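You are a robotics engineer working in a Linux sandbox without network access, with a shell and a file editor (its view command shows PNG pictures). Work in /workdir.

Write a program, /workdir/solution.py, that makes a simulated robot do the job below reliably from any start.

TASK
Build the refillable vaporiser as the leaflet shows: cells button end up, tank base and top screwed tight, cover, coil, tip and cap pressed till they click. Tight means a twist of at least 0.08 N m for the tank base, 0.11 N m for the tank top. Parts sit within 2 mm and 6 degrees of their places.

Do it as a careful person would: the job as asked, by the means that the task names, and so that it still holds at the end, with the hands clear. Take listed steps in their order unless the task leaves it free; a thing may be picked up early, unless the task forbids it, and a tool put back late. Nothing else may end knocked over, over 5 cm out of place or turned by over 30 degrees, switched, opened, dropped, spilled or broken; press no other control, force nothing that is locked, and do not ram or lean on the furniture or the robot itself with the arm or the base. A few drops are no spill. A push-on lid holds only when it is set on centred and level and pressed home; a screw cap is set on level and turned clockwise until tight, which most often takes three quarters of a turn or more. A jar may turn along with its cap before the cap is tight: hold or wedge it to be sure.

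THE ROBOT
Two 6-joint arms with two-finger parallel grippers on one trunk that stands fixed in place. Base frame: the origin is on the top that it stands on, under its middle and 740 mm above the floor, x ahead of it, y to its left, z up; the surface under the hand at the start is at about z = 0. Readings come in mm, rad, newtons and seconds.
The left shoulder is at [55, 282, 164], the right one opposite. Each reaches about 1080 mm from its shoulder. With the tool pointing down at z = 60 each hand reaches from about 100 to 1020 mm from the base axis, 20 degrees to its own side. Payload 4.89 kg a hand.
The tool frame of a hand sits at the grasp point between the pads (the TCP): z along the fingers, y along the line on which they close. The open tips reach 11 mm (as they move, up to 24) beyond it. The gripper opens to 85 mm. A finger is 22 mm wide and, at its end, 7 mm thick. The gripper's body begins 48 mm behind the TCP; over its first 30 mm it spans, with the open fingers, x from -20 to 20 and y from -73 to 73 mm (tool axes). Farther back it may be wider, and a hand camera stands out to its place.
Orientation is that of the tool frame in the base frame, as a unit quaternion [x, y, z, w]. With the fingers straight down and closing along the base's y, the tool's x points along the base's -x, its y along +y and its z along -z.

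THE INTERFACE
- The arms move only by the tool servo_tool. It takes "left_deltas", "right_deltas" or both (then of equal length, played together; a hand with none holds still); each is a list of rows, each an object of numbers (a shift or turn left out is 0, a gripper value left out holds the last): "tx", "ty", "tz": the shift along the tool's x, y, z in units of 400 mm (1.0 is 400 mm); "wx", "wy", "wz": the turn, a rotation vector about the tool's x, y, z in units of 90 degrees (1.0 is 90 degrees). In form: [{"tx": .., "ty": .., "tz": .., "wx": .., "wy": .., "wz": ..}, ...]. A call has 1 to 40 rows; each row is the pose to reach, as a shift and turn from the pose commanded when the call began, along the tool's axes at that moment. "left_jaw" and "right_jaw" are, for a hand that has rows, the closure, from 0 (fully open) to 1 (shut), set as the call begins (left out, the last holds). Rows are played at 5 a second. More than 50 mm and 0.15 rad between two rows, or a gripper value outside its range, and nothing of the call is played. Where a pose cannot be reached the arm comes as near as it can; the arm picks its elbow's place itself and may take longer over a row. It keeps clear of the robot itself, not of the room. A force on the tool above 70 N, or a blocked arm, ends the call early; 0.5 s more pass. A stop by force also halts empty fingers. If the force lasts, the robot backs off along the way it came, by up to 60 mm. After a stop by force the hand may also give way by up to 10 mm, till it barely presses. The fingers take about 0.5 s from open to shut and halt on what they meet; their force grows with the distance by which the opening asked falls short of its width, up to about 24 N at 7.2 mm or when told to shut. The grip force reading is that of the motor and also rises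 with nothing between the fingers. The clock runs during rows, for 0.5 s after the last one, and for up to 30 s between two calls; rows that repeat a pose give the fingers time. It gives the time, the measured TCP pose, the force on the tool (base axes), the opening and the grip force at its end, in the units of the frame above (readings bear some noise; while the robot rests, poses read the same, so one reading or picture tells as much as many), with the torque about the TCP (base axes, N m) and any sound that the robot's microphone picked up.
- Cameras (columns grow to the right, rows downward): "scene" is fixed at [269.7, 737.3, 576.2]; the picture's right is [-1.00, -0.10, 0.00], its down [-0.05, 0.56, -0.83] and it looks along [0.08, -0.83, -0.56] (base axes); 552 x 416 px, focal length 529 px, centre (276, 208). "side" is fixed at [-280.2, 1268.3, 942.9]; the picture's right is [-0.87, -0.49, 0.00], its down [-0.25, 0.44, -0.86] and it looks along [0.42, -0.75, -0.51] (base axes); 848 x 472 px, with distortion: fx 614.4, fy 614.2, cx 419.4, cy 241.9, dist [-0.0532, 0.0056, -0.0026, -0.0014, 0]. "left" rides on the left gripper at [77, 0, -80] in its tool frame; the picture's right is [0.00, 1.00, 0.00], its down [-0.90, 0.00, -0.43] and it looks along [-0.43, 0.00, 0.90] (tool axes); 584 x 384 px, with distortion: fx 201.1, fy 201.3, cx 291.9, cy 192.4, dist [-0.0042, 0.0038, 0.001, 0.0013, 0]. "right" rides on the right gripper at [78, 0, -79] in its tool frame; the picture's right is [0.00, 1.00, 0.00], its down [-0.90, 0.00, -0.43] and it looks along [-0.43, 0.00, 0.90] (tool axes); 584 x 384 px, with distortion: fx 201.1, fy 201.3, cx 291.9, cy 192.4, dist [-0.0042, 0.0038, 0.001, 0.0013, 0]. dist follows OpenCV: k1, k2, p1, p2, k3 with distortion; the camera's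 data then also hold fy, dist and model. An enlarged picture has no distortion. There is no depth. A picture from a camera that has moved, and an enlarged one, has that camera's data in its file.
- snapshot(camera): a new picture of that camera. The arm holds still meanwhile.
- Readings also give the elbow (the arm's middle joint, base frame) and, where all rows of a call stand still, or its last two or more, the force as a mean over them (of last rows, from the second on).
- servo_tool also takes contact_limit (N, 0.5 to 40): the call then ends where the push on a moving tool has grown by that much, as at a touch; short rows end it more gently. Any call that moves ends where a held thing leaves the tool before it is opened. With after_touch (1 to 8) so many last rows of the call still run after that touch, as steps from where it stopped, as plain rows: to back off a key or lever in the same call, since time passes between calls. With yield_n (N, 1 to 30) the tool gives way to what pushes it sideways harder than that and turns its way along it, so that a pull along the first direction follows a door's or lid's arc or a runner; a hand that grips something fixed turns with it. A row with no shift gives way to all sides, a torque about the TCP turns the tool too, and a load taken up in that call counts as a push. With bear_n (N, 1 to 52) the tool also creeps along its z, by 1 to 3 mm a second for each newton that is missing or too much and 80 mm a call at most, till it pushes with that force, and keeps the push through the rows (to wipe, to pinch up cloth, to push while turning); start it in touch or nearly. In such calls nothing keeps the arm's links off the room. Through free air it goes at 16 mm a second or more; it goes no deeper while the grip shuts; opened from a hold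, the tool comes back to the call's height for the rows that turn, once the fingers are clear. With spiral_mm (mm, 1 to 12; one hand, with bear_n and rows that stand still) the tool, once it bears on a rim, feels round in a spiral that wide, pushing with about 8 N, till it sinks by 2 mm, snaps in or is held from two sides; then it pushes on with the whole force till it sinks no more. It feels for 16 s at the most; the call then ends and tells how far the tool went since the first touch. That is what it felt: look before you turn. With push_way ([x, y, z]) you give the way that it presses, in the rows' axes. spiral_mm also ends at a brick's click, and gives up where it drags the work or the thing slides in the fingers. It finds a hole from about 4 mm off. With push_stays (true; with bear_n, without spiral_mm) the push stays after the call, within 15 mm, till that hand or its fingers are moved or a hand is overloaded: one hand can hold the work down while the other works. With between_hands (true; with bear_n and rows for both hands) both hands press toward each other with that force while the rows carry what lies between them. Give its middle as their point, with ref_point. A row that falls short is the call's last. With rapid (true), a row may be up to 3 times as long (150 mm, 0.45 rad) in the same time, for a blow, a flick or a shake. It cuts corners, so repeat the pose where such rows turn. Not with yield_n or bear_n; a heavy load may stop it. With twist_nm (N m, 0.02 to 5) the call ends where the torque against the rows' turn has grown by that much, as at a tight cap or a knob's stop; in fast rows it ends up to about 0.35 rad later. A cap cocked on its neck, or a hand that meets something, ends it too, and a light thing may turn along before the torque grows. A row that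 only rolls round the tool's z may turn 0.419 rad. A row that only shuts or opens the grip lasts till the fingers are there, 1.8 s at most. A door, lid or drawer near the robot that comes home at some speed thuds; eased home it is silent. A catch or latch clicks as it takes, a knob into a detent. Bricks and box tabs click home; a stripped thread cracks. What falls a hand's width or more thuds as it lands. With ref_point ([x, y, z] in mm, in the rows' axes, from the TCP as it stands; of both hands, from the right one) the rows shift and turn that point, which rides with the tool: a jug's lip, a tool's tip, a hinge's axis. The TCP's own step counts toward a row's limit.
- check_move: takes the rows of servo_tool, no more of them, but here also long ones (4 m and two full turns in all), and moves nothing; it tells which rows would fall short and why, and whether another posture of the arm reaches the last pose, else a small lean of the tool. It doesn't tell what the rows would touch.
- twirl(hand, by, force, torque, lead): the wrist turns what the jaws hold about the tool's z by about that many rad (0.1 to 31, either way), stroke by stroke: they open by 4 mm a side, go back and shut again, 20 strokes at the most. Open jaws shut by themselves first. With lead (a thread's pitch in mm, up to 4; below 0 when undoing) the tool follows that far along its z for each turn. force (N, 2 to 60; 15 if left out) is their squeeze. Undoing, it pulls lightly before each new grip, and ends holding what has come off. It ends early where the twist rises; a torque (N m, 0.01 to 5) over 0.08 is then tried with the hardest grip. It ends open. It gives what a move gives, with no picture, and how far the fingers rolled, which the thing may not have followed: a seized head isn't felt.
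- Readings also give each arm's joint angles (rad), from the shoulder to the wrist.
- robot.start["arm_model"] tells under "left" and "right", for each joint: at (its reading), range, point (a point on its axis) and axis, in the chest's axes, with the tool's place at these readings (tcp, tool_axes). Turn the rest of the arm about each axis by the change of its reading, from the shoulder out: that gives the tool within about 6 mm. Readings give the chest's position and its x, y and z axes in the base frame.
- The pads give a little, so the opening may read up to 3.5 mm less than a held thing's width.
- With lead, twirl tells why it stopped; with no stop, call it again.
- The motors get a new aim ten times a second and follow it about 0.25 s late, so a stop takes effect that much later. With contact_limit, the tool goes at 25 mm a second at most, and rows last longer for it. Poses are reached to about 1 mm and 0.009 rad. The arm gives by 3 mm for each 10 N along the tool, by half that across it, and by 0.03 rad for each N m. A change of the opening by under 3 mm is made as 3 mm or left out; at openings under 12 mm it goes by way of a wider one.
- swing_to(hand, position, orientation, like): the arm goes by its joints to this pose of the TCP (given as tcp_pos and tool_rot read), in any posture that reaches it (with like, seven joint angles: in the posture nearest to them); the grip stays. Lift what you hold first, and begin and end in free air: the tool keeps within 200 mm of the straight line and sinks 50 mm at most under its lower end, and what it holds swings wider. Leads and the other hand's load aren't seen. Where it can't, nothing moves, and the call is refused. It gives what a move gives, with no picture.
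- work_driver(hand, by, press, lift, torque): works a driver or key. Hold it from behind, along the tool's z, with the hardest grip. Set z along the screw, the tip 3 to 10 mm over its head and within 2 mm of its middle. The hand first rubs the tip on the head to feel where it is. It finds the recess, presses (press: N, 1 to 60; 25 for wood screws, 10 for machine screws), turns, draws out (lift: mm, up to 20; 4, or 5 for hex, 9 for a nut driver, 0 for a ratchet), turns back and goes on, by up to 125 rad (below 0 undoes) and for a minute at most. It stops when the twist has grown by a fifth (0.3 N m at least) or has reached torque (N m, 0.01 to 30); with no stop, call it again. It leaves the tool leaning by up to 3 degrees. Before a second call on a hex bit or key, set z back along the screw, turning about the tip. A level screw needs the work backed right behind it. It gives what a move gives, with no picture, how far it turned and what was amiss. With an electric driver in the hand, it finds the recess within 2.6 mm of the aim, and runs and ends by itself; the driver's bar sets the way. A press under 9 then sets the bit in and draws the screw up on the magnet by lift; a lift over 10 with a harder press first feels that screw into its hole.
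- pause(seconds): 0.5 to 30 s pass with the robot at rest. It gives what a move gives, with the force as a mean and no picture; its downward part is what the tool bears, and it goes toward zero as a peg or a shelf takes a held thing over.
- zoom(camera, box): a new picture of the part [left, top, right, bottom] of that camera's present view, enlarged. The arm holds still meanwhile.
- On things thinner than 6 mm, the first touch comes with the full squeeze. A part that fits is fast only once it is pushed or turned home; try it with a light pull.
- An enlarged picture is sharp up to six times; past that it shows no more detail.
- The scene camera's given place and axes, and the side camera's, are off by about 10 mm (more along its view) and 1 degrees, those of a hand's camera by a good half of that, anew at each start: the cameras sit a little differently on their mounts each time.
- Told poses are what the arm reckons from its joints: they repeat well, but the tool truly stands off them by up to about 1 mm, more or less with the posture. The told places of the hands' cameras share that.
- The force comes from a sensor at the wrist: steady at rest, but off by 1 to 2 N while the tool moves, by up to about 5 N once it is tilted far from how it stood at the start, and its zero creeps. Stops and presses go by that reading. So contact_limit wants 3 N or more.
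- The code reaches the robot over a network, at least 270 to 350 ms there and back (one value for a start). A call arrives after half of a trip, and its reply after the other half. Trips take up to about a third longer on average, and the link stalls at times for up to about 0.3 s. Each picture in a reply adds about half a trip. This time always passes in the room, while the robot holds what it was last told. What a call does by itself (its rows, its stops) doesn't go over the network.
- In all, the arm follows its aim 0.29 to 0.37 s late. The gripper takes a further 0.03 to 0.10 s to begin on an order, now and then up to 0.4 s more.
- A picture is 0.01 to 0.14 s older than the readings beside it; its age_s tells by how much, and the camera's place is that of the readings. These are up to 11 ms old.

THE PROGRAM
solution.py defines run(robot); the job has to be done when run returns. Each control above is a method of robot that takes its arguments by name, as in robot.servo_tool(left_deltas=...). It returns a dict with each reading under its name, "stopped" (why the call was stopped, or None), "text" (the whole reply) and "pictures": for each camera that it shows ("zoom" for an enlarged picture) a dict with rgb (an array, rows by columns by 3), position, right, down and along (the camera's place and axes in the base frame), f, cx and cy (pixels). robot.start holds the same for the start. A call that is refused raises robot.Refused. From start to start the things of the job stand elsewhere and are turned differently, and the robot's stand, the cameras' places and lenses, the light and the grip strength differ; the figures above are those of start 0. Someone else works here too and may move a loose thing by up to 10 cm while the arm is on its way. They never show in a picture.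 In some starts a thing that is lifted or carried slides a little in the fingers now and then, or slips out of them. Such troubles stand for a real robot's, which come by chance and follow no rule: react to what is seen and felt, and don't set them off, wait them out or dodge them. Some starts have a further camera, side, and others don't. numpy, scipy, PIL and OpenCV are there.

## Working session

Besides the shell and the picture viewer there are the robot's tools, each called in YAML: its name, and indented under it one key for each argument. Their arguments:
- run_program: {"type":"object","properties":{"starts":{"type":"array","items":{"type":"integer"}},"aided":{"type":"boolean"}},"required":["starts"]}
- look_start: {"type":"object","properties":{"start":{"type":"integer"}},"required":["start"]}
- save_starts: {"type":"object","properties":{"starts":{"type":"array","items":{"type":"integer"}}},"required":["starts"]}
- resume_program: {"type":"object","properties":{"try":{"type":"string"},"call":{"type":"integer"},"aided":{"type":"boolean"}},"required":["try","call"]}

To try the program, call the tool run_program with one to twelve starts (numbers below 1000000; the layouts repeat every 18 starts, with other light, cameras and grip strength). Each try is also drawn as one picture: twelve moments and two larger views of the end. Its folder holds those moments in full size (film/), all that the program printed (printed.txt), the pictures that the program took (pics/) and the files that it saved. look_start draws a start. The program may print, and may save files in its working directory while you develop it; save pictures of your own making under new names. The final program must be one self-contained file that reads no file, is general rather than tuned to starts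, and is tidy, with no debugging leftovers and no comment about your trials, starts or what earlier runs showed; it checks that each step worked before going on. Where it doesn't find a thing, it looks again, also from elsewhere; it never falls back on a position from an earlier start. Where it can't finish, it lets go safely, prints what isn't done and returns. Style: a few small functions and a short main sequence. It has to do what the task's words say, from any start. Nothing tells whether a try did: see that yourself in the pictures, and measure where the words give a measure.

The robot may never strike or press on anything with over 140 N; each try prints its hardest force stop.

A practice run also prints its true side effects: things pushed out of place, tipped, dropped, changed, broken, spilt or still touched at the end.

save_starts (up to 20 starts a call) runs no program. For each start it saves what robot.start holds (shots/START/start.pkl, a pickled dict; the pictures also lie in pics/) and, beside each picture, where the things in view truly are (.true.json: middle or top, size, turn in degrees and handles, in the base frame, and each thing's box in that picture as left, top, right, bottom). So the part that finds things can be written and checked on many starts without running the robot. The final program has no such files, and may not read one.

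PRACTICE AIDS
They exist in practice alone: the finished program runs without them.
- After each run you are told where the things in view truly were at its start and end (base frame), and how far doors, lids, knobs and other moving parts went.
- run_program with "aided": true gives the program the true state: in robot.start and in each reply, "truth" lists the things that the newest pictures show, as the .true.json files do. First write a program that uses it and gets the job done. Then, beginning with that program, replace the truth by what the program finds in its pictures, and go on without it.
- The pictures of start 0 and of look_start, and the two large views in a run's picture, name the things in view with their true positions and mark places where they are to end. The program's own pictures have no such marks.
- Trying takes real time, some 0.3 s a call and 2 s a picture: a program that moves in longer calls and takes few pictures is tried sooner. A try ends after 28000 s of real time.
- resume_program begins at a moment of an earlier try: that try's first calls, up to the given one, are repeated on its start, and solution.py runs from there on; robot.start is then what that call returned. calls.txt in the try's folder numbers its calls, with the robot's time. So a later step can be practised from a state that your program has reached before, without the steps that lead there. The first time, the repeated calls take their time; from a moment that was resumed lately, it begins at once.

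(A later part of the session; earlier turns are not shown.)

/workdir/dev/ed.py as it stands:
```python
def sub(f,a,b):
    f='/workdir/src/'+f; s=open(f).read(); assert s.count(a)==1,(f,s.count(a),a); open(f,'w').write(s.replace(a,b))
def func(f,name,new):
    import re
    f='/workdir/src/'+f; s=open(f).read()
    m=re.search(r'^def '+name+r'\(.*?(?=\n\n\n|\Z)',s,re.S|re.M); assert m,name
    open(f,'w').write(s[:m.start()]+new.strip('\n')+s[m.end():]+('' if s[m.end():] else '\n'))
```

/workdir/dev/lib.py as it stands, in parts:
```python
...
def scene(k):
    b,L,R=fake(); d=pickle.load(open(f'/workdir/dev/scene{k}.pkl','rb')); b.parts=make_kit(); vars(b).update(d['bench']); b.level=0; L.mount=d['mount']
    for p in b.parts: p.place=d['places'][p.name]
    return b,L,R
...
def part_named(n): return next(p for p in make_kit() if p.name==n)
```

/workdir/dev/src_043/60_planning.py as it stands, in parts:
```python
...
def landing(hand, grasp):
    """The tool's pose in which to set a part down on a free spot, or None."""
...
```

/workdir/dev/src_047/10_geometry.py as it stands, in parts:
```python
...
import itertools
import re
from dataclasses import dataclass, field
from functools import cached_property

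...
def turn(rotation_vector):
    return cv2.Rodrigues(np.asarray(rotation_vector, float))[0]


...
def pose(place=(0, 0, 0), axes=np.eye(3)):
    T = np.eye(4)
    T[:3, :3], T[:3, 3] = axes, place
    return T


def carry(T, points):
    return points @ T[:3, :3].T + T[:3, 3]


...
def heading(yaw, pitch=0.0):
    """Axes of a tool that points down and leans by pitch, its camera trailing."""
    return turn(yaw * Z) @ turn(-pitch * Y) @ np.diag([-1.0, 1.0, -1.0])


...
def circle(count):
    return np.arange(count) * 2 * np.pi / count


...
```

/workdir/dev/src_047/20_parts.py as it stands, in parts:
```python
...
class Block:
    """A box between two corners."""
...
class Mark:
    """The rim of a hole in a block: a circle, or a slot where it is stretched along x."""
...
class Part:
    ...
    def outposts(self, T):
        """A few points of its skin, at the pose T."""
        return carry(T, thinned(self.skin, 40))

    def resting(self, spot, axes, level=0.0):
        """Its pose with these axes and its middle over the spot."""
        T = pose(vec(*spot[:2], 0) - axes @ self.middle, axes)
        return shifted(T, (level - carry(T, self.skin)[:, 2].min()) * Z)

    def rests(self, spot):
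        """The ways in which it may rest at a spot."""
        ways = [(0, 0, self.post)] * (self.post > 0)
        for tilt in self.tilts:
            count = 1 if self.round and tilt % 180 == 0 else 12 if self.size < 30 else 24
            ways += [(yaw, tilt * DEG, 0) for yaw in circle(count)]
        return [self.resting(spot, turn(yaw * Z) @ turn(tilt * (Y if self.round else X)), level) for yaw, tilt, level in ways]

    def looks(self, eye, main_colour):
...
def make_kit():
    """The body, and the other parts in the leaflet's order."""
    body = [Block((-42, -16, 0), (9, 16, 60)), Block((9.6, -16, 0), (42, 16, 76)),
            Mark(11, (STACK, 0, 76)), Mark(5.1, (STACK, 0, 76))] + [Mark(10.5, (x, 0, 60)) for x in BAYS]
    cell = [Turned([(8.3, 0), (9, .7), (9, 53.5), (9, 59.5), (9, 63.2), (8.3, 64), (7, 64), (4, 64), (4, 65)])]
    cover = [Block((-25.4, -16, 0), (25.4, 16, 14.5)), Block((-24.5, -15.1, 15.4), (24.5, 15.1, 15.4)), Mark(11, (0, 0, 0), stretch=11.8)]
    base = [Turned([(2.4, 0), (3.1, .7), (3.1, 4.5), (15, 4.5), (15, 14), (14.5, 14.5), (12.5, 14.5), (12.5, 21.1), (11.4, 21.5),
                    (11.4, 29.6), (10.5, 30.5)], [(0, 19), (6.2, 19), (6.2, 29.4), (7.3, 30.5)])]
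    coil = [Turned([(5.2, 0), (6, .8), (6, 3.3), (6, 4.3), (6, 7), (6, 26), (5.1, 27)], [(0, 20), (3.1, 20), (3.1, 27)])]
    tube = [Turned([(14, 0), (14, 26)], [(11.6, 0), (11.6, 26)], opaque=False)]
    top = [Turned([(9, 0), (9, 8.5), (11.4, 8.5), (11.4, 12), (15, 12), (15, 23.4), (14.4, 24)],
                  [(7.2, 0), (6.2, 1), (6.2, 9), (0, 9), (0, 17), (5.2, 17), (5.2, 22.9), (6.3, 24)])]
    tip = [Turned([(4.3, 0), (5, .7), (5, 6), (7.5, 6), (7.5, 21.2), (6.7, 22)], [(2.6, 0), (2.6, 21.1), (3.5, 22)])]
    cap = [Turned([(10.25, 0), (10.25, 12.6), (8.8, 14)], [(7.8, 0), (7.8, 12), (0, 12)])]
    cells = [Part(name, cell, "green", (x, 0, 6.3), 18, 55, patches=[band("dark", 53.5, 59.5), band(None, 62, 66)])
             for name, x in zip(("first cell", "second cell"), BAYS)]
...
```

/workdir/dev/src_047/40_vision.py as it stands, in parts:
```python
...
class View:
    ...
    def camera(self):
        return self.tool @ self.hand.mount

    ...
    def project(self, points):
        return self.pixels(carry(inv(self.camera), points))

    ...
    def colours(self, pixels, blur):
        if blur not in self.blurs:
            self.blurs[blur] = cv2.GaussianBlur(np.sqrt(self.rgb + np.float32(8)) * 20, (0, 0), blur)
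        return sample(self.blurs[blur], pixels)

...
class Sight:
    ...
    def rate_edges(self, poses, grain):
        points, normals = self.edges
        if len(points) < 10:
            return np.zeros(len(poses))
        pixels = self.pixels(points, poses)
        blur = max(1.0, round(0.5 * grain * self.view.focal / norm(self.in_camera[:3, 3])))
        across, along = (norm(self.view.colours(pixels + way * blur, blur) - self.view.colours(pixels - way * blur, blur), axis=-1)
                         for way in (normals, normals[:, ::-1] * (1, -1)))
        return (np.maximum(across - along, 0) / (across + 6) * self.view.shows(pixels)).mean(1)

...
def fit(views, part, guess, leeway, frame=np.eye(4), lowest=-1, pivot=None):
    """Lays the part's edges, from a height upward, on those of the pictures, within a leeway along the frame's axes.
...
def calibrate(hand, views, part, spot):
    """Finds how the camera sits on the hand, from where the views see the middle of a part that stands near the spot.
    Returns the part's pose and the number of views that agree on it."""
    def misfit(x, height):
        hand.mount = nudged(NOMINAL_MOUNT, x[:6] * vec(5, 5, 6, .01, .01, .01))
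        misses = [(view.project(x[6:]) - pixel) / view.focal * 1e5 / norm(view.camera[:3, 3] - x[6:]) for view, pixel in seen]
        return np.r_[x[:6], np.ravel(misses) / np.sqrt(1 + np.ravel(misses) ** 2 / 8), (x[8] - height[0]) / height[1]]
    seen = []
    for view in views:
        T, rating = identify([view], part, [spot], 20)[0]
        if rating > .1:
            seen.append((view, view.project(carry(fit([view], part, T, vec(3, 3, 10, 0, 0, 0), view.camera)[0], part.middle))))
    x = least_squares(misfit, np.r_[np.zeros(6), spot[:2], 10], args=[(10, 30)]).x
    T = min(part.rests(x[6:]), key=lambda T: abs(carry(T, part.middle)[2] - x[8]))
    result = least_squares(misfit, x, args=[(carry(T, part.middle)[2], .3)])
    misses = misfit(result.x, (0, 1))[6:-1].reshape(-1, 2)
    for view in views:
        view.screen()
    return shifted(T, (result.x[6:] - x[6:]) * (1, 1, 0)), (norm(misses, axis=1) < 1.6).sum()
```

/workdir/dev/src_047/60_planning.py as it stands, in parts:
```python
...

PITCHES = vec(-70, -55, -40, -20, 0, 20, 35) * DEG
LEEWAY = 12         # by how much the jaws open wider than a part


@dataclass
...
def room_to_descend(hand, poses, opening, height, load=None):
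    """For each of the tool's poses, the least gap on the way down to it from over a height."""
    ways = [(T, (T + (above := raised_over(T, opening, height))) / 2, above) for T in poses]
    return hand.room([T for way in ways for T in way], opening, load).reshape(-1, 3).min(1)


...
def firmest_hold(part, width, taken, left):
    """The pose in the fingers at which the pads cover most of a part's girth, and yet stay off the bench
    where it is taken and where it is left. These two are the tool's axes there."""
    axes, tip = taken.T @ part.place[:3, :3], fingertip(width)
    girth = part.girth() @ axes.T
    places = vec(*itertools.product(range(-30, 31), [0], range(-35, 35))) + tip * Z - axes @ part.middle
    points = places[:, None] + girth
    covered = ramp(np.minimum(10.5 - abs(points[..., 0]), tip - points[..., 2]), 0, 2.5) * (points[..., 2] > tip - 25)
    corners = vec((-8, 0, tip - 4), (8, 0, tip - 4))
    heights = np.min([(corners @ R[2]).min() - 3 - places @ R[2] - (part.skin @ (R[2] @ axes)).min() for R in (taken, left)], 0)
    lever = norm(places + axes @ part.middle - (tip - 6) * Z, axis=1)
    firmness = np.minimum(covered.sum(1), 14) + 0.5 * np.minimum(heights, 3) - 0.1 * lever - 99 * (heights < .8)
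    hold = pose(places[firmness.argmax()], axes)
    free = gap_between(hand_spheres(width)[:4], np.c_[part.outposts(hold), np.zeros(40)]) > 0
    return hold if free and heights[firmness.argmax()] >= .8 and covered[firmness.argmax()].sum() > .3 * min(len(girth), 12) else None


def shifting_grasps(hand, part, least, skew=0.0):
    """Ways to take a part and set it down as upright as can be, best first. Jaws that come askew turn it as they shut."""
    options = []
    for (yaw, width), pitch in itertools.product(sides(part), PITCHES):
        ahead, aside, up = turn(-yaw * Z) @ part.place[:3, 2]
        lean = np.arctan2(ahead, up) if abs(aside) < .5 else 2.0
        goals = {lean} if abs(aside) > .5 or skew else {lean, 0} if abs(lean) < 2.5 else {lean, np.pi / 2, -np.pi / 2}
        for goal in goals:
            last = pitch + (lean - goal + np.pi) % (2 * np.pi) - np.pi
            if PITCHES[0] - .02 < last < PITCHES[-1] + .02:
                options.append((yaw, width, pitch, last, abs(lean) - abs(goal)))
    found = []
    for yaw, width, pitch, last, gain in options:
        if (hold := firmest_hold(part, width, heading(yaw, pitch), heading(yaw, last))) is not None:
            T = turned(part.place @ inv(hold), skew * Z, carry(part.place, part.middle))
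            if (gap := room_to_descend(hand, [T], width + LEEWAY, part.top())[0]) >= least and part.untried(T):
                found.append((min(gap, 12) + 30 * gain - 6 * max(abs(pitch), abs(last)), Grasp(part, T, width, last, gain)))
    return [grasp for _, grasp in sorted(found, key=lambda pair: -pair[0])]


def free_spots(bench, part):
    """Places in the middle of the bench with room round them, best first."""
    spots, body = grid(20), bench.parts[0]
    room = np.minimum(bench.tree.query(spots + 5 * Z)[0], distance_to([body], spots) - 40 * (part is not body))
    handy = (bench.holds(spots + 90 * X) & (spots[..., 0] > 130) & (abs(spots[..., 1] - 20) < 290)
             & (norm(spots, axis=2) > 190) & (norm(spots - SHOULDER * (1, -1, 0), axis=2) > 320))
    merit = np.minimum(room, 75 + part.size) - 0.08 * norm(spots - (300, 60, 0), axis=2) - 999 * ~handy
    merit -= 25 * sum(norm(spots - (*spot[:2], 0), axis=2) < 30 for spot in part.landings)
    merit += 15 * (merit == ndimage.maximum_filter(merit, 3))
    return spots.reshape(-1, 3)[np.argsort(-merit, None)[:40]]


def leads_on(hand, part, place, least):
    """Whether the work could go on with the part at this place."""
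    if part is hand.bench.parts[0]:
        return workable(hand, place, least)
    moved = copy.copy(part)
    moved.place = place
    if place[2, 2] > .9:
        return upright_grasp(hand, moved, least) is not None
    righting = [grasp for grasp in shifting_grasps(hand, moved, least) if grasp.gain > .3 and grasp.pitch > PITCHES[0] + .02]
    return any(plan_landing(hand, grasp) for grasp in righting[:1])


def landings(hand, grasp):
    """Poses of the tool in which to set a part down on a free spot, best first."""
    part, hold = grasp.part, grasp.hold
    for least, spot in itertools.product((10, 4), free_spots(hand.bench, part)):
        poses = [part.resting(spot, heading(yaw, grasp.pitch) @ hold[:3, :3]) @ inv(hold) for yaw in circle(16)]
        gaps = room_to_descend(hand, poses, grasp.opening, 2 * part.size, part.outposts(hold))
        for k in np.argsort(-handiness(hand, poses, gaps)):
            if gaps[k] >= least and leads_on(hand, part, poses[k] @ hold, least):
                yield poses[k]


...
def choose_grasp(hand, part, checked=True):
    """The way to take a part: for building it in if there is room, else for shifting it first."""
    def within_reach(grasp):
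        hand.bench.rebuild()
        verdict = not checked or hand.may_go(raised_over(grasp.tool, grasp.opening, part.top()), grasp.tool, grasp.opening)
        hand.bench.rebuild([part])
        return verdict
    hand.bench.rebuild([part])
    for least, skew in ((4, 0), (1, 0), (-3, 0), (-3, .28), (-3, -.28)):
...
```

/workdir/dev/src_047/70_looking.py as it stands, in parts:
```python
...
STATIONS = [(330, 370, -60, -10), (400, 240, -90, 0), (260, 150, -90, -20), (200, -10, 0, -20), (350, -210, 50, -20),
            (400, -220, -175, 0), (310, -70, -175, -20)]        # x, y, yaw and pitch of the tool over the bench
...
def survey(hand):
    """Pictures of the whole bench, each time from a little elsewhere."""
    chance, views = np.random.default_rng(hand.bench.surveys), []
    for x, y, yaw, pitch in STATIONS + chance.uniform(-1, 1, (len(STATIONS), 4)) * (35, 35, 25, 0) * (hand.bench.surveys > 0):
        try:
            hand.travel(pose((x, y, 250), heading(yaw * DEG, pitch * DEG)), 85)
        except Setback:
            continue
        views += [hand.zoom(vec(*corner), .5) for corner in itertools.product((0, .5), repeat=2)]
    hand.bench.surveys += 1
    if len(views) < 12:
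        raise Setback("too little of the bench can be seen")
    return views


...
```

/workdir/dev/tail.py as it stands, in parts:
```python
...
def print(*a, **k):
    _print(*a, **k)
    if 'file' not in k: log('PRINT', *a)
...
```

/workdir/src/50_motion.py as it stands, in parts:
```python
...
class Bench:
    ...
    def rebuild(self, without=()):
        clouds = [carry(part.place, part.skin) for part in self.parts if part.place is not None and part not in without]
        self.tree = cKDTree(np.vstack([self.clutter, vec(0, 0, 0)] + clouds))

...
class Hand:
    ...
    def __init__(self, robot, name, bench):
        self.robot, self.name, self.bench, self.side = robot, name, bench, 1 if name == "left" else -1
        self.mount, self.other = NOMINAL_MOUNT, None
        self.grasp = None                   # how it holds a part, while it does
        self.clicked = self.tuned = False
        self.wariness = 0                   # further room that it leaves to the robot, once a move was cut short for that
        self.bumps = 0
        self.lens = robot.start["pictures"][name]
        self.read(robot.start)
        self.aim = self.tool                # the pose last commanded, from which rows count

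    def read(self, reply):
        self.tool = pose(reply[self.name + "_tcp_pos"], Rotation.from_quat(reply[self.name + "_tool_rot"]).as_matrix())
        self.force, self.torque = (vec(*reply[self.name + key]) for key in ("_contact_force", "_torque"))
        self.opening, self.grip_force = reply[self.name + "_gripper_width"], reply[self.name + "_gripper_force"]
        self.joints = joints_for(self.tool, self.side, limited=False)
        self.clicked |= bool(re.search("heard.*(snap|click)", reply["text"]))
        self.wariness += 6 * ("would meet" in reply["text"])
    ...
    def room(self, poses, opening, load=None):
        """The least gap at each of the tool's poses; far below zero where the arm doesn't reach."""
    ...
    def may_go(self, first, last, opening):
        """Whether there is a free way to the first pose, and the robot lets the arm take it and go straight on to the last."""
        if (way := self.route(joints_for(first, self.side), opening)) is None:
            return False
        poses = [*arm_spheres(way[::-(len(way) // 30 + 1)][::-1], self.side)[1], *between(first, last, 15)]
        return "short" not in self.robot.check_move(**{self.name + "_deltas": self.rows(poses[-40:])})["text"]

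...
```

```bash
cd /workdir; cat > dev/p5.py <<'E'
exec(open('/workdir/dev/lib.py').read())
k=int(sys.argv[1]); only=sys.argv[2:] 
for name in ('first cell','cover','tank base','coil','tube','tank top','drip tip','dust cap'):
    if only and name.split()[-1] not in only: continue
    for tilt in part_named(name).tilts[1:]:
        for yaw in (0.3,2.4):
            b,L,R=scene(k); p=next(q for q in b.parts if q.name==name); b.rebuild([p]); s=free_spots(b,p)[0]
            p.place=p.resting(s,turn(yaw*Z)@turn(tilt*DEG*(Y if p.round else X))); out=[]
            try:
                for i in range(6):
                    g=choose_grasp(L,p,False)
                    if g.for_building: out.append('OK'); break
                    p.place=g.landing@g.hold; b.rebuild([p]); out.append("%.0f>%.0f (%.0f; gap %.0f)"%(np.degrees(np.arcsin(-g.tool[2,0])),g.pitch/DEG,np.arccos(np.clip(p.place[2,2],-1,1))/DEG,L.room([g.landing],g.opening)[0]))
            except Setback as e: out.append('FAIL '+str(e))
            print(name,tilt,yaw,' | '.join(out),flush=True)
E
OMP_NUM_THREADS=1 timeout 550 python dev/p5.py 1
```

```text
first cell 90 0.3 20>-70 (0; gap 17) | OK
first cell 90 2.4 0>0 (90; gap 25) | 35>-55 (0; gap 30) | OK
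first cell 180 0.3 35>-55 (90; gap 17) | 35>-55 (0; gap 30) | OK
first cell 180 2.4 35>-55 (90; gap 17) | 35>-55 (0; gap 30) | OK
cover 90 0.3 35>-55 (0; gap 17) | OK
cover 90 2.4 35>-55 (0; gap 17) | OK
cover 180 0.3 35>-55 (90; gap 26) | 35>-55 (0; gap 16) | OK
cover 180 2.4 35>-55 (90; gap 17) | 35>-55 (0; gap 17) | OK
tank base 21 0.3 OK
tank base 21 2.4 OK
tank base 90 0.3 35>-55 (0; gap 19) | OK
tank base 90 2.4 0>0 (90; gap 28) | 35>-55 (0; gap 19) | OK
```

```bash
cd /workdir; python - <<'E'
exec(open('dev/ed.py').read())
sub('60_planning.py','vec(-70, -55,','vec(-55,')
sub('60_planning.py','''        goals = {lean} if abs(aside) > .5 or skew else {lean, 0} if abs(lean) < 2.5 else {lean, np.pi / 2, -np.pi / 2}
        for goal in goals:
''','''        righted = [lean - np.clip(lean, -np.pi / 2, np.pi / 2)] if abs(lean) < 2.5 else [np.pi / 2, -np.pi / 2]
        for goal in {lean} if abs(aside) > .5 or skew else {lean, *righted}:
''')
sub('60_planning.py','''if grasp.gain > .3 and grasp.pitch > PITCHES[0] + .02]''','''if grasp.gain > .3]''')
E
(OMP_NUM_THREADS=1 timeout 400 python dev/p5.py 1 base coil tube > /tmp/pa.txt 2>&1 &  OMP_NUM_THREADS=1 timeout 400 python dev/p5.py 12 cell cover top tip cap > /tmp/pb.txt 2>&1; wait); cat /tmp/pa.txt /tmp/pb.txt
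```

```text
tank base 21 0.3 OK
tank base 21 2.4 OK
tank base 90 0.3 35>-55 (0; gap 19) | OK
tank base 90 2.4 0>0 (90; gap 28) | 35>-55 (0; gap 19) | OK
tank base 103 0.3 35>-55 (13; gap 19) | OK
tank base 103 2.4 0>0 (103; gap 28) | 35>-55 (13; gap 19) | OK
tank base 180 0.3 35>-55 (90; gap 20) | 35>-55 (0; gap 19) | OK
tank base 180 2.4 35>-55 (90; gap 20) | 35>-55 (0; gap 19) | OK
coil 90 0.3 -55>35 (0; gap 23) | OK
coil 90 2.4 0>0 (90; gap 21) | 35>-55 (0; gap 21) | OK
coil 180 0.3 35>-55 (90; gap 16) | 35>-55 (0; gap 21) | OK
coil 180 2.4 35>-55 (90; gap 16) | 35>-55 (0; gap 21) | OK
tube 90 0.3 35>-55 (0; gap 19) | OK
tube 90 2.4 0>0 (90; gap 27) | 35>-55 (0; gap 19) | OK
first cell 90 0.3 0>0 (90; gap 22) | 35>-55 (0; gap 25) | OK
first cell 90 2.4 -0>0 (90; gap 11) | 35>-55 (0; gap 25) | OK
first cell 180 0.3 35>-55 (90; gap 7) | 35>-55 (0; gap 25) | OK
first cell 180 2.4 35>-55 (90; gap 7) | 35>-55 (0; gap 25) | OK
```

```bash
cd /workdir; cat > /tmp/d.py <<'E'
exec(open('/workdir/dev/lib.py').read())
import time
b,L,R=scene(12); p=next(q for q in b.parts if q.name=='cover'); b.rebuild([p]); s=free_spots(b,p)[0]; print(s)
p.place=p.resting(s,turn(.3*Z)@turn(90*DEG*X))
t=time.time(); G=shifting_grasps(L,p,4); print(time.time()-t)
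for g in G: print("%.0f>%.0f gain %.2f w %.0f"%(np.degrees(np.arcsin(-g.tool[2,0])),g.pitch/DEG,g.gain,g.width), g.tool[:3,0])
g=G[0]; n=0
for spot in free_spots(b,p)[:6]:
    poses = [p.resting(spot, heading(yaw, g.pitch) @ g.hold[:3, :3]) @ inv(g.hold) for yaw in circle(16)]
    gaps = room_to_descend(L, poses, g.opening, 2 * p.size, p.outposts(g.hold)); print(spot,gaps.round())
    m=copy.copy(p); m.place=poses[gaps.argmax()]@g.hold; print(m.place[2,:3],[(round(q.gain,1),round(q.pitch/DEG)) for q in shifting_grasps(L,m,4)])
E
timeout 200 python /tmp/d.py
```

```text
[420. 260.   0.]
0.3401312828063965
0>0 gain 0.00 w 51 [-0.3   0.96 -0.  ]
0>0 gain 0.00 w 15 [-0.96 -0.3  -0.  ]
0>0 gain 0.00 w 15 [ 0.96  0.3  -0.  ]
-20>-20 gain 0.00 w 51 [ 0.28 -0.9   0.34]
20>20 gain 0.00 w 51 [-0.28  0.9  -0.34]
-0>0 gain 0.00 w 51 [ 0.3  -0.96  0.  ]
[420. 260.   0.] [   8.   -3.   -8.  -13.    3.    2.  -22.  -34. -999.   -3.   -8.  -13.    3.   14.   17.   15.]
[0. 1. 0.] [(np.float64(0.0), 0), (0.0, 20), (0.0, -20), (np.float64(0.0), -20)]
[ 440. -260.    0.] [ -12.  -12.  -12.  -12.  -12.  -12. -999.  -12.  -12.  -13.  -23.  -55.  -27.  -12.  -12.  -12.]
[0. 1. 0.] []
[ 420. -200.    0.] [ -40.  -35.  -33.  -39.  -59.  -59. -999.  -48.  -72.  -77.  -61.  -42.  -59.  -59.  -54.  -47.]
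[0. 1. 0.] []
[440. 260.   0.] [  -9.  -21.  -26.  -30.    2.  -16.  -40.  -52. -999.  -21.  -26.  -30.   -2.   12.    0.   -2.]
[0. 1. 0.] [(np.float64(0.0), 0), (np.float64(0.0), 20), (np.float64(0.0), -20)]
[420. 280.   0.] [  10.    7.    1.    3.   22.    2.  -18.  -18. -999.    7.  -18.  -12.   16.   18.   20.    2.]
[0. 1. 0.] [(np.float64(0.0), 0), (np.float64(0.0), 0), (0.0, 0)]
[460. 260.   0.] [ -27.  -39.  -44.  -48.   -5.  -33.  -57.  -70. -999.  -39.  -44.  -48.  -19.   -6.  -18.  -20.]
[0. 1. 0.] []
```

```bash
cd /workdir; python - <<'E'
exec(open('dev/ed.py').read())
sub('60_planning.py','''    merit += 15 * (merit == ndimage.maximum_filter(merit, 3))
    return spots.reshape(-1, 3)[np.argsort(-merit, None)[:40]]
''','''    roomy, best = handy & (room > part.size + 10), []
    for spot in spots[roomy][np.argsort(-merit[roomy])]:
        if all(norm(spot - other) > 35 for other in best):
            best.append(spot)
    return best[:40]
''')
sub('60_planning.py',''' - 999 * ~handy
''','''
''')
sub('60_planning.py','''            if gaps[k] >= least and leads_on(hand, part, poses[k] @ hold, least):
''','''            if time.process_time() > hand.planning_since + PATIENCE:
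                return
            if gaps[k] >= least and leads_on(hand, part, poses[k] @ hold, least):
''')
sub('60_planning.py','''    hand.bench.rebuild([part])
    for least, skew in''','''    hand.bench.rebuild([part])
    hand.planning_since = time.process_time()
    for least, skew in''')
sub('60_planning.py','''LEEWAY = 12         # by how much the jaws open wider than a part
''','''LEEWAY = 12         # by how much the jaws open wider than a part
PATIENCE = 240      # seconds after which a search for a plan is given up
''')
sub('80_skills.py','''    hand.bench.rebuild()
    for goal in itertools.chain''','''    hand.bench.rebuild()
    hand.planning_since = time.process_time()
    for goal in itertools.chain''')
sub('50_motion.py','''        self.bumps = 0
''','''        self.bumps = self.planning_since = 0
''')
sub('10_geometry.py','import re\n','import re\nimport time\n')
E
sed -i 's/print(name,tilt,yaw,/print(k,round(time.process_time()-t0),name,tilt,yaw,/; s/b,L,R=scene(k); p=next/t0=time.process_time(); b,L,R=scene(k); p=next/' dev/p5.py
(OMP_NUM_THREADS=1 timeout 560 python dev/p5.py 16 > /tmp/pa.txt 2>&1 &  OMP_NUM_THREADS=1 timeout 560 python dev/p5.py 12  > /tmp/pb.txt 2>&1; wait); cat /tmp/pa.txt /tmp/pb.txt
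```

```text
16 7 first cell 90 0.3 20>20 (90; gap 24) | 35>-55 (0; gap 30) | OK
16 2 first cell 90 2.4 FAIL there is no way to take the first cell
16 41 first cell 180 0.3 -20>-20 (180; gap 30) | 35>-55 (90; gap 16) | 35>-55 (0; gap 30) | OK
16 42 first cell 180 2.4 -20>-20 (180; gap 30) | 35>-55 (90; gap 16) | 35>-55 (0; gap 30) | OK
16 1 cover 90 0.3 FAIL there is no way to take the cover
16 1 cover 90 2.4 FAIL there is no way to take the cover
16 2 cover 180 0.3 FAIL there is no way to take the cover
16 2 cover 180 2.4 FAIL there is no way to take the cover
16 1 tank base 21 0.3 FAIL there is no way to take the tank base
16 0 tank base 21 2.4 OK
16 3 tank base 90 0.3 20>20 (90; gap 26) | -55>35 (0; gap 20) | OK
16 4 tank base 90 2.4 20>20 (90; gap 26) | 35>-55 (0; gap 18) | OK
16 1 tank base 103 0.3 FAIL there is no way to take the tank base
16 3 tank base 103 2.4 20>20 (103; gap 27) | 35>-55 (13; gap 16) | OK
16 12 tank base 180 0.3 -20>-20 (180; gap 27) | 35>-55 (90; gap 17) | 35>-55 (0; gap 18) | OK
16 14 tank base 180 2.4 -20>-20 (180; gap 27) | 35>-55 (90; gap 17) | 35>-55 (0; gap 18) | OK
16 4 coil 90 0.3 -20>-20 (90; gap 22) | 35>-55 (0; gap 18) | OK
16 1 coil 90 2.4 FAIL there is no way to take the coil
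16 9 coil 180 0.3 -20>-20 (180; gap 24) | 35>-55 (90; gap 15) | 35>-55 (0; gap 18) | OK
16 9 coil 180 2.4 -20>-20 (180; gap 24) | 35>-55 (90; gap 15) | 35>-55 (0; gap 18) | OK
16 4 tube 90 0.3 20>20 (90; gap 25) | -55>35 (0; gap 21) | OK
16 1 tube 90 2.4 FAIL there is no way to take the tube
16 1 tank top 63 0.3 FAIL there is no way to take the tank top
16 3 tank top 63 2.4 20>20 (63; gap 25) | 35>-28 (0; gap 22) | OK
16 4 tank top 90 0.3 0>0 (90; gap 28) | 35>-55 (0; gap 19) | OK
16 4 tank top 90 2.4 20>20 (90; gap 25) | 35>-55 (0; gap 19) | OK
16 13 tank top 180 0.3 -20>-20 (180; gap 20) | 35>-55 (90; gap 17) | 35>-55 (0; gap 19) | OK
16 13 tank top 180 2.4 -20>-20 (180; gap 20) | 35>-55 (90; gap 17) | 35>-55 (0; gap 19) | OK
16 4 drip tip 90 0.3 -20>-20 (90; gap 22) | 35>-55 (0; gap 14) | OK
16 1 drip tip 90 2.4 FAIL there is no way to take the drip tip
16 5 drip tip 180 0.3 FAIL there is no way to take the drip tip
16 5 drip tip 180 2.4 FAIL there is no way to take the drip tip
16 5 dust cap 90 0.3 -20>-20 (90; gap 22) | 35>-55 (0; gap 16) | OK
16 1 dust cap 90 2.4 FAIL there is no way to take the dust cap
16 6 dust cap 180 0.3 FAIL there is no way to take the dust cap
16 6 dust cap 180 2.4 FAIL there is no way to take the dust cap
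12 15 first cell 90 0.3 0>0 (90; gap 22) | 35>-55 (0; gap 25) | OK
12 7 first cell 90 2.4 -0>0 (90; gap 22) | 35>-55 (0; gap 25) | OK
12 9 first cell 180 0.3 35>-55 (90; gap 7) | 35>-55 (0; gap 25) | OK
12 9 first cell 180 2.4 35>-55 (90; gap 7) | 35>-55 (0; gap 25) | OK
12 11 cover 90 0.3 0>0 (90; gap 25) | 35>-55 (0; gap 10) | OK
12 17 cover 90 2.4 -0>0 (90; gap 28) | 35>-55 (0; gap 10) | OK
12 48 cover 180 0.3 -0>0 (180; gap 21) | 35>-55 (90; gap 14) | 35>-55 (0; gap 10) | OK
12 15 cover 180 2.4 -0>0 (180; gap 20) | 35>-55 (90; gap 14) | 35>-55 (0; gap 10) | OK
12 0 tank base 21 0.3 OK
12 0 tank base 21 2.4 OK
12 16 tank base 90 0.3 -0>0 (90; gap 28) | 35>-55 (0; gap 10) | OK
12 16 tank base 90 2.4 0>0 (90; gap 28) | 35>-55 (0; gap 10) | OK
12 9 tank base 103 0.3 0>0 (103; gap 16) | 35>-55 (13; gap 4) | OK
12 8 tank base 103 2.4 -0>0 (103; gap 12) | 35>-55 (13; gap 4) | OK
12 12 tank base 180 0.3 35>-55 (90; gap 8) | 35>-55 (0; gap 10) | OK
12 11 tank base 180 2.4 35>-55 (90; gap 8) | 35>-55 (0; gap 10) | OK
12 16 coil 90 0.3 -0>0 (90; gap 21) | 35>-55 (0; gap 21) | OK
12 13 coil 90 2.4 0>0 (90; gap 21) | 35>-55 (0; gap 21) | OK
12 12 coil 180 0.3 35>-55 (90; gap 6) | 35>-55 (0; gap 21) | OK
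12 11 coil 180 2.4 35>-55 (90; gap 6) | 35>-55 (0; gap 21) | OK
12 21 tube 90 0.3 -0>0 (90; gap 20) | 35>-55 (0; gap 8) | OK
12 22 tube 90 2.4 0>0 (90; gap 20) | 35>-55 (0; gap 8) | OK
12 1 tank top 63 0.3 20>-43 (0; gap 11) | OK
12 1 tank top 63 2.4 -0>0 (63; gap 27) | 20>-43 (0; gap 11) | OK
12 17 tank top 90 0.3 -0>0 (90; gap 20) | 35>-55 (0; gap 16) | OK
12 18 tank top 90 2.4 0>0 (90; gap 20) | 35>-55 (0; gap 16) | OK
12 8 tank top 180 0.3 35>-55 (90; gap 15) | -55>35 (0; gap 12) | OK
12 8 tank top 180 2.4 35>-55 (90; gap 15) | -55>35 (0; gap 12) | OK
12 14 drip tip 90 0.3 -0>0 (90; gap 21) | 35>-55 (0; gap 11) | OK
12 17 drip tip 90 2.4 0>0 (90; gap 21) | 35>-55 (0; gap 11) | OK
12 10 drip tip 180 0.3 35>-55 (90; gap 6) | 35>-55 (0; gap 11) | OK
12 11 drip tip 180 2.4 35>-55 (90; gap 6) | 35>-55 (0; gap 11) | OK
12 18 dust cap 90 0.3 -0>0 (90; gap 23) | 35>-55 (0; gap 4) | OK
12 19 dust cap 90 2.4 0>0 (90; gap 23) | 35>-55 (0; gap 4) | OK
12 15 dust cap 180 0.3 35>-55 (90; gap 8) | 35>-55 (0; gap 4) | OK
12 15 dust cap 180 2.4 35>-55 (90; gap 8) | 35>-55 (0; gap 4) | OK
```

```bash
cd /workdir; (OMP_NUM_THREADS=1 timeout 560 python dev/p2.py 0 1 2 3 4 5 6 7 8 > /tmp/pa.txt 2>&1 &  OMP_NUM_THREADS=1 timeout 560 python dev/p2.py 9 10 11 12 13 14 15 16 17 > /tmp/pb.txt 2>&1; wait); cat /tmp/pa.txt /tmp/pb.txt; cat dev/tail.py; awk 'length>125{print FILENAME": "FNR": "length}' src/*.py
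```

```text
0 15 roll -1.4 4.2 | coil [220, -120] -55>35 | roll -1.4 4.2 | tip [200, 80] 35>-55
1 16 roll -1.5 4.2 | coil [210, 130] 0>0 | coil [220, 120] -55>35 | roll -1.5 4.2 | tip [240, 71] -0>0 | tip [240, 60] -55>35
2 16 roll -1.6 4.0 | coil [220, -60] 35>-55 | top [220, -60] 35>35 | roll -1.6 4.0 | tip [428, 68] -0>0 | tip [220, -60] 35>-55
3 23 roll -1.5 4.1 | coil [274, 100] 0>0 | coil [260, 100] 35>-55 | roll -1.5 4.1 | tip [271, 100] -0>0 | tip [260, 100] 35>-55 | cap [260, 100] 20>20
4 20 cover [180, 80] -0>0 | roll -1.6 4.0 | coil [200, 114] -0>0 | coil [200, 100] 35>-55 | tube [200, 120] -20>-20 | roll -1.6 4.0 | tip [200, 111] 0>0 | tip [200, 100] 35>-55
5 17 roll -0.2 1.8 | coil [180, -120] 35>-55 | top [220, -20] 20>20 | roll 0.0 2.6 | tip [292, -28] 0>0 | tip [260, -20] 35>-55
6 14 body [480, -220] 35>35 | roll -0.4 2.6 | coil [240, 14] 0>0 | coil [240, 0] 35>-55 | roll -1.5 4.2 | tip [260, 0] -55>35
7 20 roll -1.5 4.2 | coil [294, -60] -55>-55 | coil [320, -80] 35>-55 | roll -1.5 4.2 | tip [300, -69] -0>0 | tip [300, -80] 35>-55 | cap [300, -80] -20>-20
8 20 roll -1.6 4.1 | coil [188, -25] 0>0 | coil [200, -20] 35>-55 | tube [200, -20] -40>-40 | roll -1.6 4.1 | tip [196, -10] -0>0 | tip [200, -20] -55>35
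9 18 cell [443, 303] 20>20 | cell [420, 280] -55>35 | cover [420, 280] 20>20 | roll -1.5 4.1 | coil [200, 20] 35>-55 | roll -1.5 4.1 | tip [296, 70] -0>0 | tip [300, 60] 35>-55
10 15 body [460, -200] -0>0 | roll -0.1 2.0 | coil [315, 72] -0>0 | coil [320, 60] 35>-55 | roll -0.1 3.9 | tip [296, 70] 0>0 | tip [300, 60] -55>35
11 17 base [351, -9] 35>-55 | base [340, -20] 35>-55 | roll -1.7 4.0 | coil [350, -10] -0>0 | coil [340, -20] 35>-55 | roll -1.7 4.0 | tip [350, -16] -0>0 | tip [340, -20] 35>-55
12 16 roll -1.6 4.1 | coil [400, 260] -55>35 | roll -1.6 4.1 | tip [180, 120] 35>-55 | cap [180, 120] -20>-20
13 25 base [300, 40] 20>20 | roll -1.5 4.2 | coil [180, -66] -0>0 | coil [180, -80] 35>-55 | tube [180, -80] 20>20 | roll -1.5 4.2 | tip [308, 28] 0>0 | tip [300, 20] 35>-55
14 18 body [400, 260] -0>0 | roll -1.5 4.2 | coil [180, 80] 35>-55 | tube [180, 80] -20>-20 | roll -1.5 4.2 | tip [252, 32] 20>20 | tip [260, 40] 35>-55
15 19 roll -1.6 4.0 | coil [440, 214] 0>0 | coil [440, 240] 35>-55 | roll -1.6 4.0 | tip [444, 210] 0>0 | tip [180, -200] 35>-55
16 24 body [180, 120] -0>0 | cover [140, -140] 20>20 | roll -1.6 4.0 | coil [150, -130] 20>20 | coil [140, -140] 35>-55 | tube [400, 280] -20>-20 | roll -1.6 4.0 | tip [280, -20] 35>-55 | cap [280, -20] 20>20
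17 15 roll -1.5 4.1 | coil [180, -200] 35>-55 | roll -1.5 4.1 | tip [220, -80] -55>35


# ======================= dev logging
import pickle, time, functools, traceback
np.set_printoptions(precision=2, suppress=True, linewidth=200)
LOG = open('log.txt', 'w'); META = []; KEPT = [0]; STATE = {}
def log(*a): print(*a, file=LOG, flush=True)
_print = print
def print(*a, **k):
    _print(*a, **k)
    if 'file' not in k: log('PRINT', *a)
def keep(name, view, items=()):
    im = view.rgb[:, :, ::-1].copy()
    for pieces, T in items:
        for q in view.trace(pieces, inv(view.camera) @ T)[1]:
            x, y = np.round(q).astype(int)
            if 0 <= x < im.shape[1] and 0 <= y < im.shape[0]: im[y, x] = (255, 0, 255)
    cv2.imwrite(f'k{KEPT[0]:03d}_{name}_{view.n}.jpg'.replace(' ', '_'), im, [1, 90]); KEPT[0] += 1
    return KEPT[0] - 1
def extra(reply):
    return ' | '.join(l for l in reply['text'].split('\n') if not re.match(r'^(t:|left_|right_|chest|head pan|(left|right) joints allow|truth)', l))
class Logged:
    def __init__(s, robot): s.r = robot; s.start = robot.start; s.Refused = robot.Refused; s.n = 0; s.truth = {}; s.h = 'left'; s.note(robot.start)
    def note(s, r):
        for t in r.get('truth') or []: s.truth.setdefault(t['name'], []).append((s.n, t))
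    def __getattr__(s, name):
        def call(**k):
            try: r = getattr(s.r, name)(**k)
            except s.Refused as e: log('   REFUSED', name, e); raise
            s.n += 1; s.note(r)
            if name in ('zoom', 'snapshot'): return r
            if name == 'check_move': log(f'   #{s.n} check_move', r['text'][:150].replace('\n', ' ')); return r
            h = k.get('hand') or ('left' if 'left_deltas' in k else 'right' if 'right_deltas' in k else s.h); s.h = h
            opts = ' '.join(f"{a.split('_')[-1] if a.endswith('jaw') else a.split('_')[0]}={85 * (1 - b) if a.endswith('jaw') else b:.3g}" for a, b in k.items() if not a.endswith('deltas') and not isinstance(b, str))
            f = lambda v: ' '.join(f'{x:g}' for x in v)
            log(f"   #{s.n} t{r['t']:.0f} {h[0]}{len(k.get(h + '_deltas', []))} {opts} p {f(r[h + '_tcp_pos'])} F {f(r[h + '_contact_force'])} Tz {r[h + '_torque'][2]} w {r[h + '_gripper_width']} {r[h + '_gripper_force']} {re.sub(r'[(].*?[)]: |the force on the tool |; the commanded pose[^|]*', '', extra(r).replace("hand out of reach, approached as far as the arm can", "SHORT"))[:130]}")
            return r
        return call
_vi = View.__init__
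def _view_init(s, picture, hand):
    _vi(s, picture, hand); s.n = hand.robot.n
    META.append(dict(n=s.n, f=s.focal, cx=s.centre[0] + .5, cy=s.centre[1] + .5, tool=s.tool, opening=s.opening, joints=hand.joints, other=hand.other.joints))
View.__init__ = _view_init
def brief(T): return 'None' if T is None else f"{T[:3, 3].round(1)} yaw {np.degrees(yaw_of(T[:3, 0])):.1f} z{T[:3, 2].round(3).tolist()}"
TN = {'body': 'vaporiser body', 'first cell': 'battery cell', 'second cell': 'battery cell', 'cover': 'cell cover', 'coil': 'heating coil', 'tube': 'tank tube'}
def versus(part, T):
    seen = STATE['robot'].truth.get(TN.get(part.name, part.name))
    if not seen or T is None: return ''
    c = carry(T, part.middle if part.name != 'body' else 38 * Z); n = seen[-1][0]
    t = min((t for m, t in seen if m == n), key=lambda t: norm(vec(*t['centre']) - c))
    return f"(vs truth@{n} {(c - t['centre']).round(1)} tilt {t.get('tilt')} yaw {t.get('yaw')})"
def wrap(name, after=None):
    f = globals()[name]
    @functools.wraps(f)
    def g(*a, **k):
        STATE['in'] = STATE.get('in', []) + [name]; t0 = time.process_time()
        if after is None: log(name.upper(), *[x.name for x in a if isinstance(x, Part)], f'cpu {t0:.0f}')
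        try: r = f(*a, **k)
        finally: STATE['in'] = STATE['in'][:-1]
        if after: after(r, *a, **k)
        return r
    globals()[name] = g
def _identify(r, views, part, spots, reach):
    if STATE['in'][-1] in ('measure', 'find_parts'): log(f'  identify {part.name} {r[0][1]:.2f}', brief(r[0][0]), versus(part, r[0][0])); META.append(dict(identify=STATE['in'][-1], part=part.name, built=len(part.pieces), views=[v.n for v in views], spots=spots, result=r[0], truth=STATE['robot'].truth.get(TN.get(part.name, part.name), [])[-2:]))
def _fit(r, views, part, guess, leeway, *a, **k):
    where = STATE['in'][-1]
    if where == 'measure': STATE.setdefault('fits', []).append(r)
    elif where != 'calibrate':
        ks = [keep(where + '_' + part.name, v, [(part.pieces, r[0])]) for v in views]
        d = r[0] @ pose(part.middle) - guess @ pose(part.middle)
        if where == 'sight_hold': d = inv(views[0].tool) @ d
        log(f'  fit k{ks} {where} {part.name} borne {r[1]:.2f} moved {d[:3, 3].round(2)} {np.degrees(norm(rotation_vector(r[0][:3, :3] @ guess[:3, :3].T))):.1f}deg ->', brief(r[0]), versus(part, r[0]))
        META.append(dict(fit=where, part=part.name, built=len(part.pieces), views=[v.n for v in views], guess=guess, result=r[0], borne=r[1], mount=views[0].hand.mount))
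def _measure(T, views, part, point):
    fits = STATE.pop('fits', []); ks = [keep('inspect_' + part.name, v, [(part.pieces, T)] * (T is not None)) for v in views]
    log(f'  measure k{ks} {part.name}', ' '.join(f'{np.degrees(np.arccos(np.clip(S[2, 2], -1, 1))):.0f}:{b:.2f}' for S, b in fits), brief(T), versus(part, T))
wrap('measure', _measure); wrap('identify', _identify); wrap('fit', _fit)
wrap('search', lambda r, views, part, *a, **k: STATE['in'][-1] != 'identify' and log(f"  search {STATE['in'][-1]} {part.name} {r[1]:.2f} off {(r[0] - a[0])[:3, 3].round(1)} n {views[0].n}"))
wrap('calibrate', lambda r, hand, *a: log('  calibrate', brief(r[0]), r[1], 'mount', hand.mount[:3, 3]))
wrap('check_hold', lambda r, hand: log(f'  slide {r:.1f}'))
wrap('choose_grasp', lambda g, *a, **k: log(f'  grasp building={g.for_building} pitch {np.degrees(np.arcsin(-g.tool[2, 0])):.0f}>{g.pitch / DEG:.0f} w {g.width:.1f} at {g.tool[:3, 3].round(1)} yaw {np.degrees(yaw_of(g.tool[:3, 1])) - 90:.0f}'))
for name in DEV_WRAPPED: wrap(name)
_run = run
def run(robot):
    STATE['robot'] = robot = Logged(robot)
    try: _run(robot)
    except Exception: log(traceback.format_exc()); raise
    finally: pickle.dump(META, open('meta.pkl', 'wb')); log('END cpu', time.process_time())
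src/20_parts.py: 177: 126
src/20_parts.py: 218: 138
src/20_parts.py: 219: 129
src/40_vision.py: 157: 131
src/40_vision.py: 257: 126
src/40_vision.py: 263: 127
src/50_motion.py: 226: 127
src/60_planning.py: 77: 128
src/60_planning.py: 82: 134
src/70_looking.py: 12: 126
```

```bash
cd /workdir; python - <<'E'
exec(open('dev/ed.py').read())
sub('20_parts.py','''        return [self.resting(spot, turn(yaw * Z) @ turn(tilt * (Y if self.round else X)), level) for yaw, tilt, level in ways]
''','''        hinge = Y if self.round else X
        return [self.resting(spot, turn(yaw * Z) @ turn(tilt * hinge), level) for yaw, tilt, level in ways]
''')
sub('20_parts.py','''Block((-24.5, -15.1, 15.4), (24.5, 15.1, 15.4)), Mark(''','''Block((-24.5, -15.1, 15.4), (24.5, 15.1, 15.4)),
             Mark(''')
sub('20_parts.py','''(12.5, 14.5), (12.5, 21.1), (11.4, 21.5),
                    (11.4, 29.6)''','''(12.5, 14.5), (12.5, 21.1),
                    (11.4, 21.5), (11.4, 29.6)''')
sub('40_vision.py','''        across, along = (norm(self.view.colours(pixels + way * blur, blur) - self.view.colours(pixels - way * blur, blur), axis=-1)
                         for way in (normals, normals[:, ::-1] * (1, -1)))
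''','''        across, along = (norm(self.view.colours(pixels + way, blur) - self.view.colours(pixels - way, blur), axis=-1)
                         for way in (blur * normals, blur * normals[:, ::-1] * (1, -1)))
''')
sub('40_vision.py','''        misses = [(view.project(x[6:]) - pixel) / view.focal * 1e5 / norm(view.camera[:3, 3] - x[6:]) for view, pixel in seen]
        return np.r_[x[:6], np.ravel(misses) / np.sqrt(1 + np.ravel(misses) ** 2 / 8), (x[8] - height[0]) / height[1]]
''','''        misses = np.ravel([(view.project(x[6:]) - pixel) / view.focal * 1e5 / norm(view.camera[:3, 3] - x[6:])
                           for view, pixel in seen])
        return np.r_[x[:6], misses / np.sqrt(1 + misses ** 2 / 8), (x[8] - height[0]) / height[1]]
''')
sub('40_vision.py','''            seen.append((view, view.project(carry(fit([view], part, T, vec(3, 3, 10, 0, 0, 0), view.camera)[0], part.middle))))
''','''            T = fit([view], part, T, vec(3, 3, 10, 0, 0, 0), view.camera)[0]
            seen.append((view, view.project(carry(T, part.middle))))
''')
sub('50_motion.py','''"""Whether there is a free way to the first pose, and the robot lets the arm take it and go straight on to the last."""''','''"""Whether there is a free way to the first pose, and the robot lets the arm take it and go on to the last."""''')
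sub('60_planning.py','''    heights = np.min([(corners @ R[2]).min() - 3 - places @ R[2] - (part.skin @ (R[2] @ axes)).min() for R in (taken, left)], 0)
''','''    heights = np.min([(corners @ up).min() - 3 - places @ up - (part.skin @ (up @ axes)).min()
                      for up in (taken[2], left[2])], 0)
''')
sub('60_planning.py','''    firmness = np.minimum(covered.sum(1), 14) + 0.5 * np.minimum(heights, 3) - 0.1 * lever - 99 * (heights < .8)
    hold = pose(places[firmness.argmax()], axes)
''','''    best = np.argmax(np.minimum(covered.sum(1), 14) + 0.5 * np.minimum(heights, 3) - 0.1 * lever - 99 * (heights < .8))
    hold = pose(places[best], axes)
''')
sub('60_planning.py','''heights[firmness.argmax()] >= .8 and covered[firmness.argmax()].sum()''','''heights[best] >= .8 and covered[best].sum()''')
sub('70_looking.py','''    for x, y, yaw, pitch in STATIONS + chance.uniform(-1, 1, (len(STATIONS), 4)) * (35, 35, 25, 0) * (hand.bench.surveys > 0):
''','''    scatter = chance.uniform(-1, 1, (len(STATIONS), 4)) * (35, 35, 25, 0)
    for x, y, yaw, pitch in STATIONS + scatter * (hand.bench.surveys > 0):
''')
E
awk 'length>125{print FILENAME": "FNR": "length}' src/*.py; dev/build.sh; cp -r src dev/src_048
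```

```text
1833 solution.py
```

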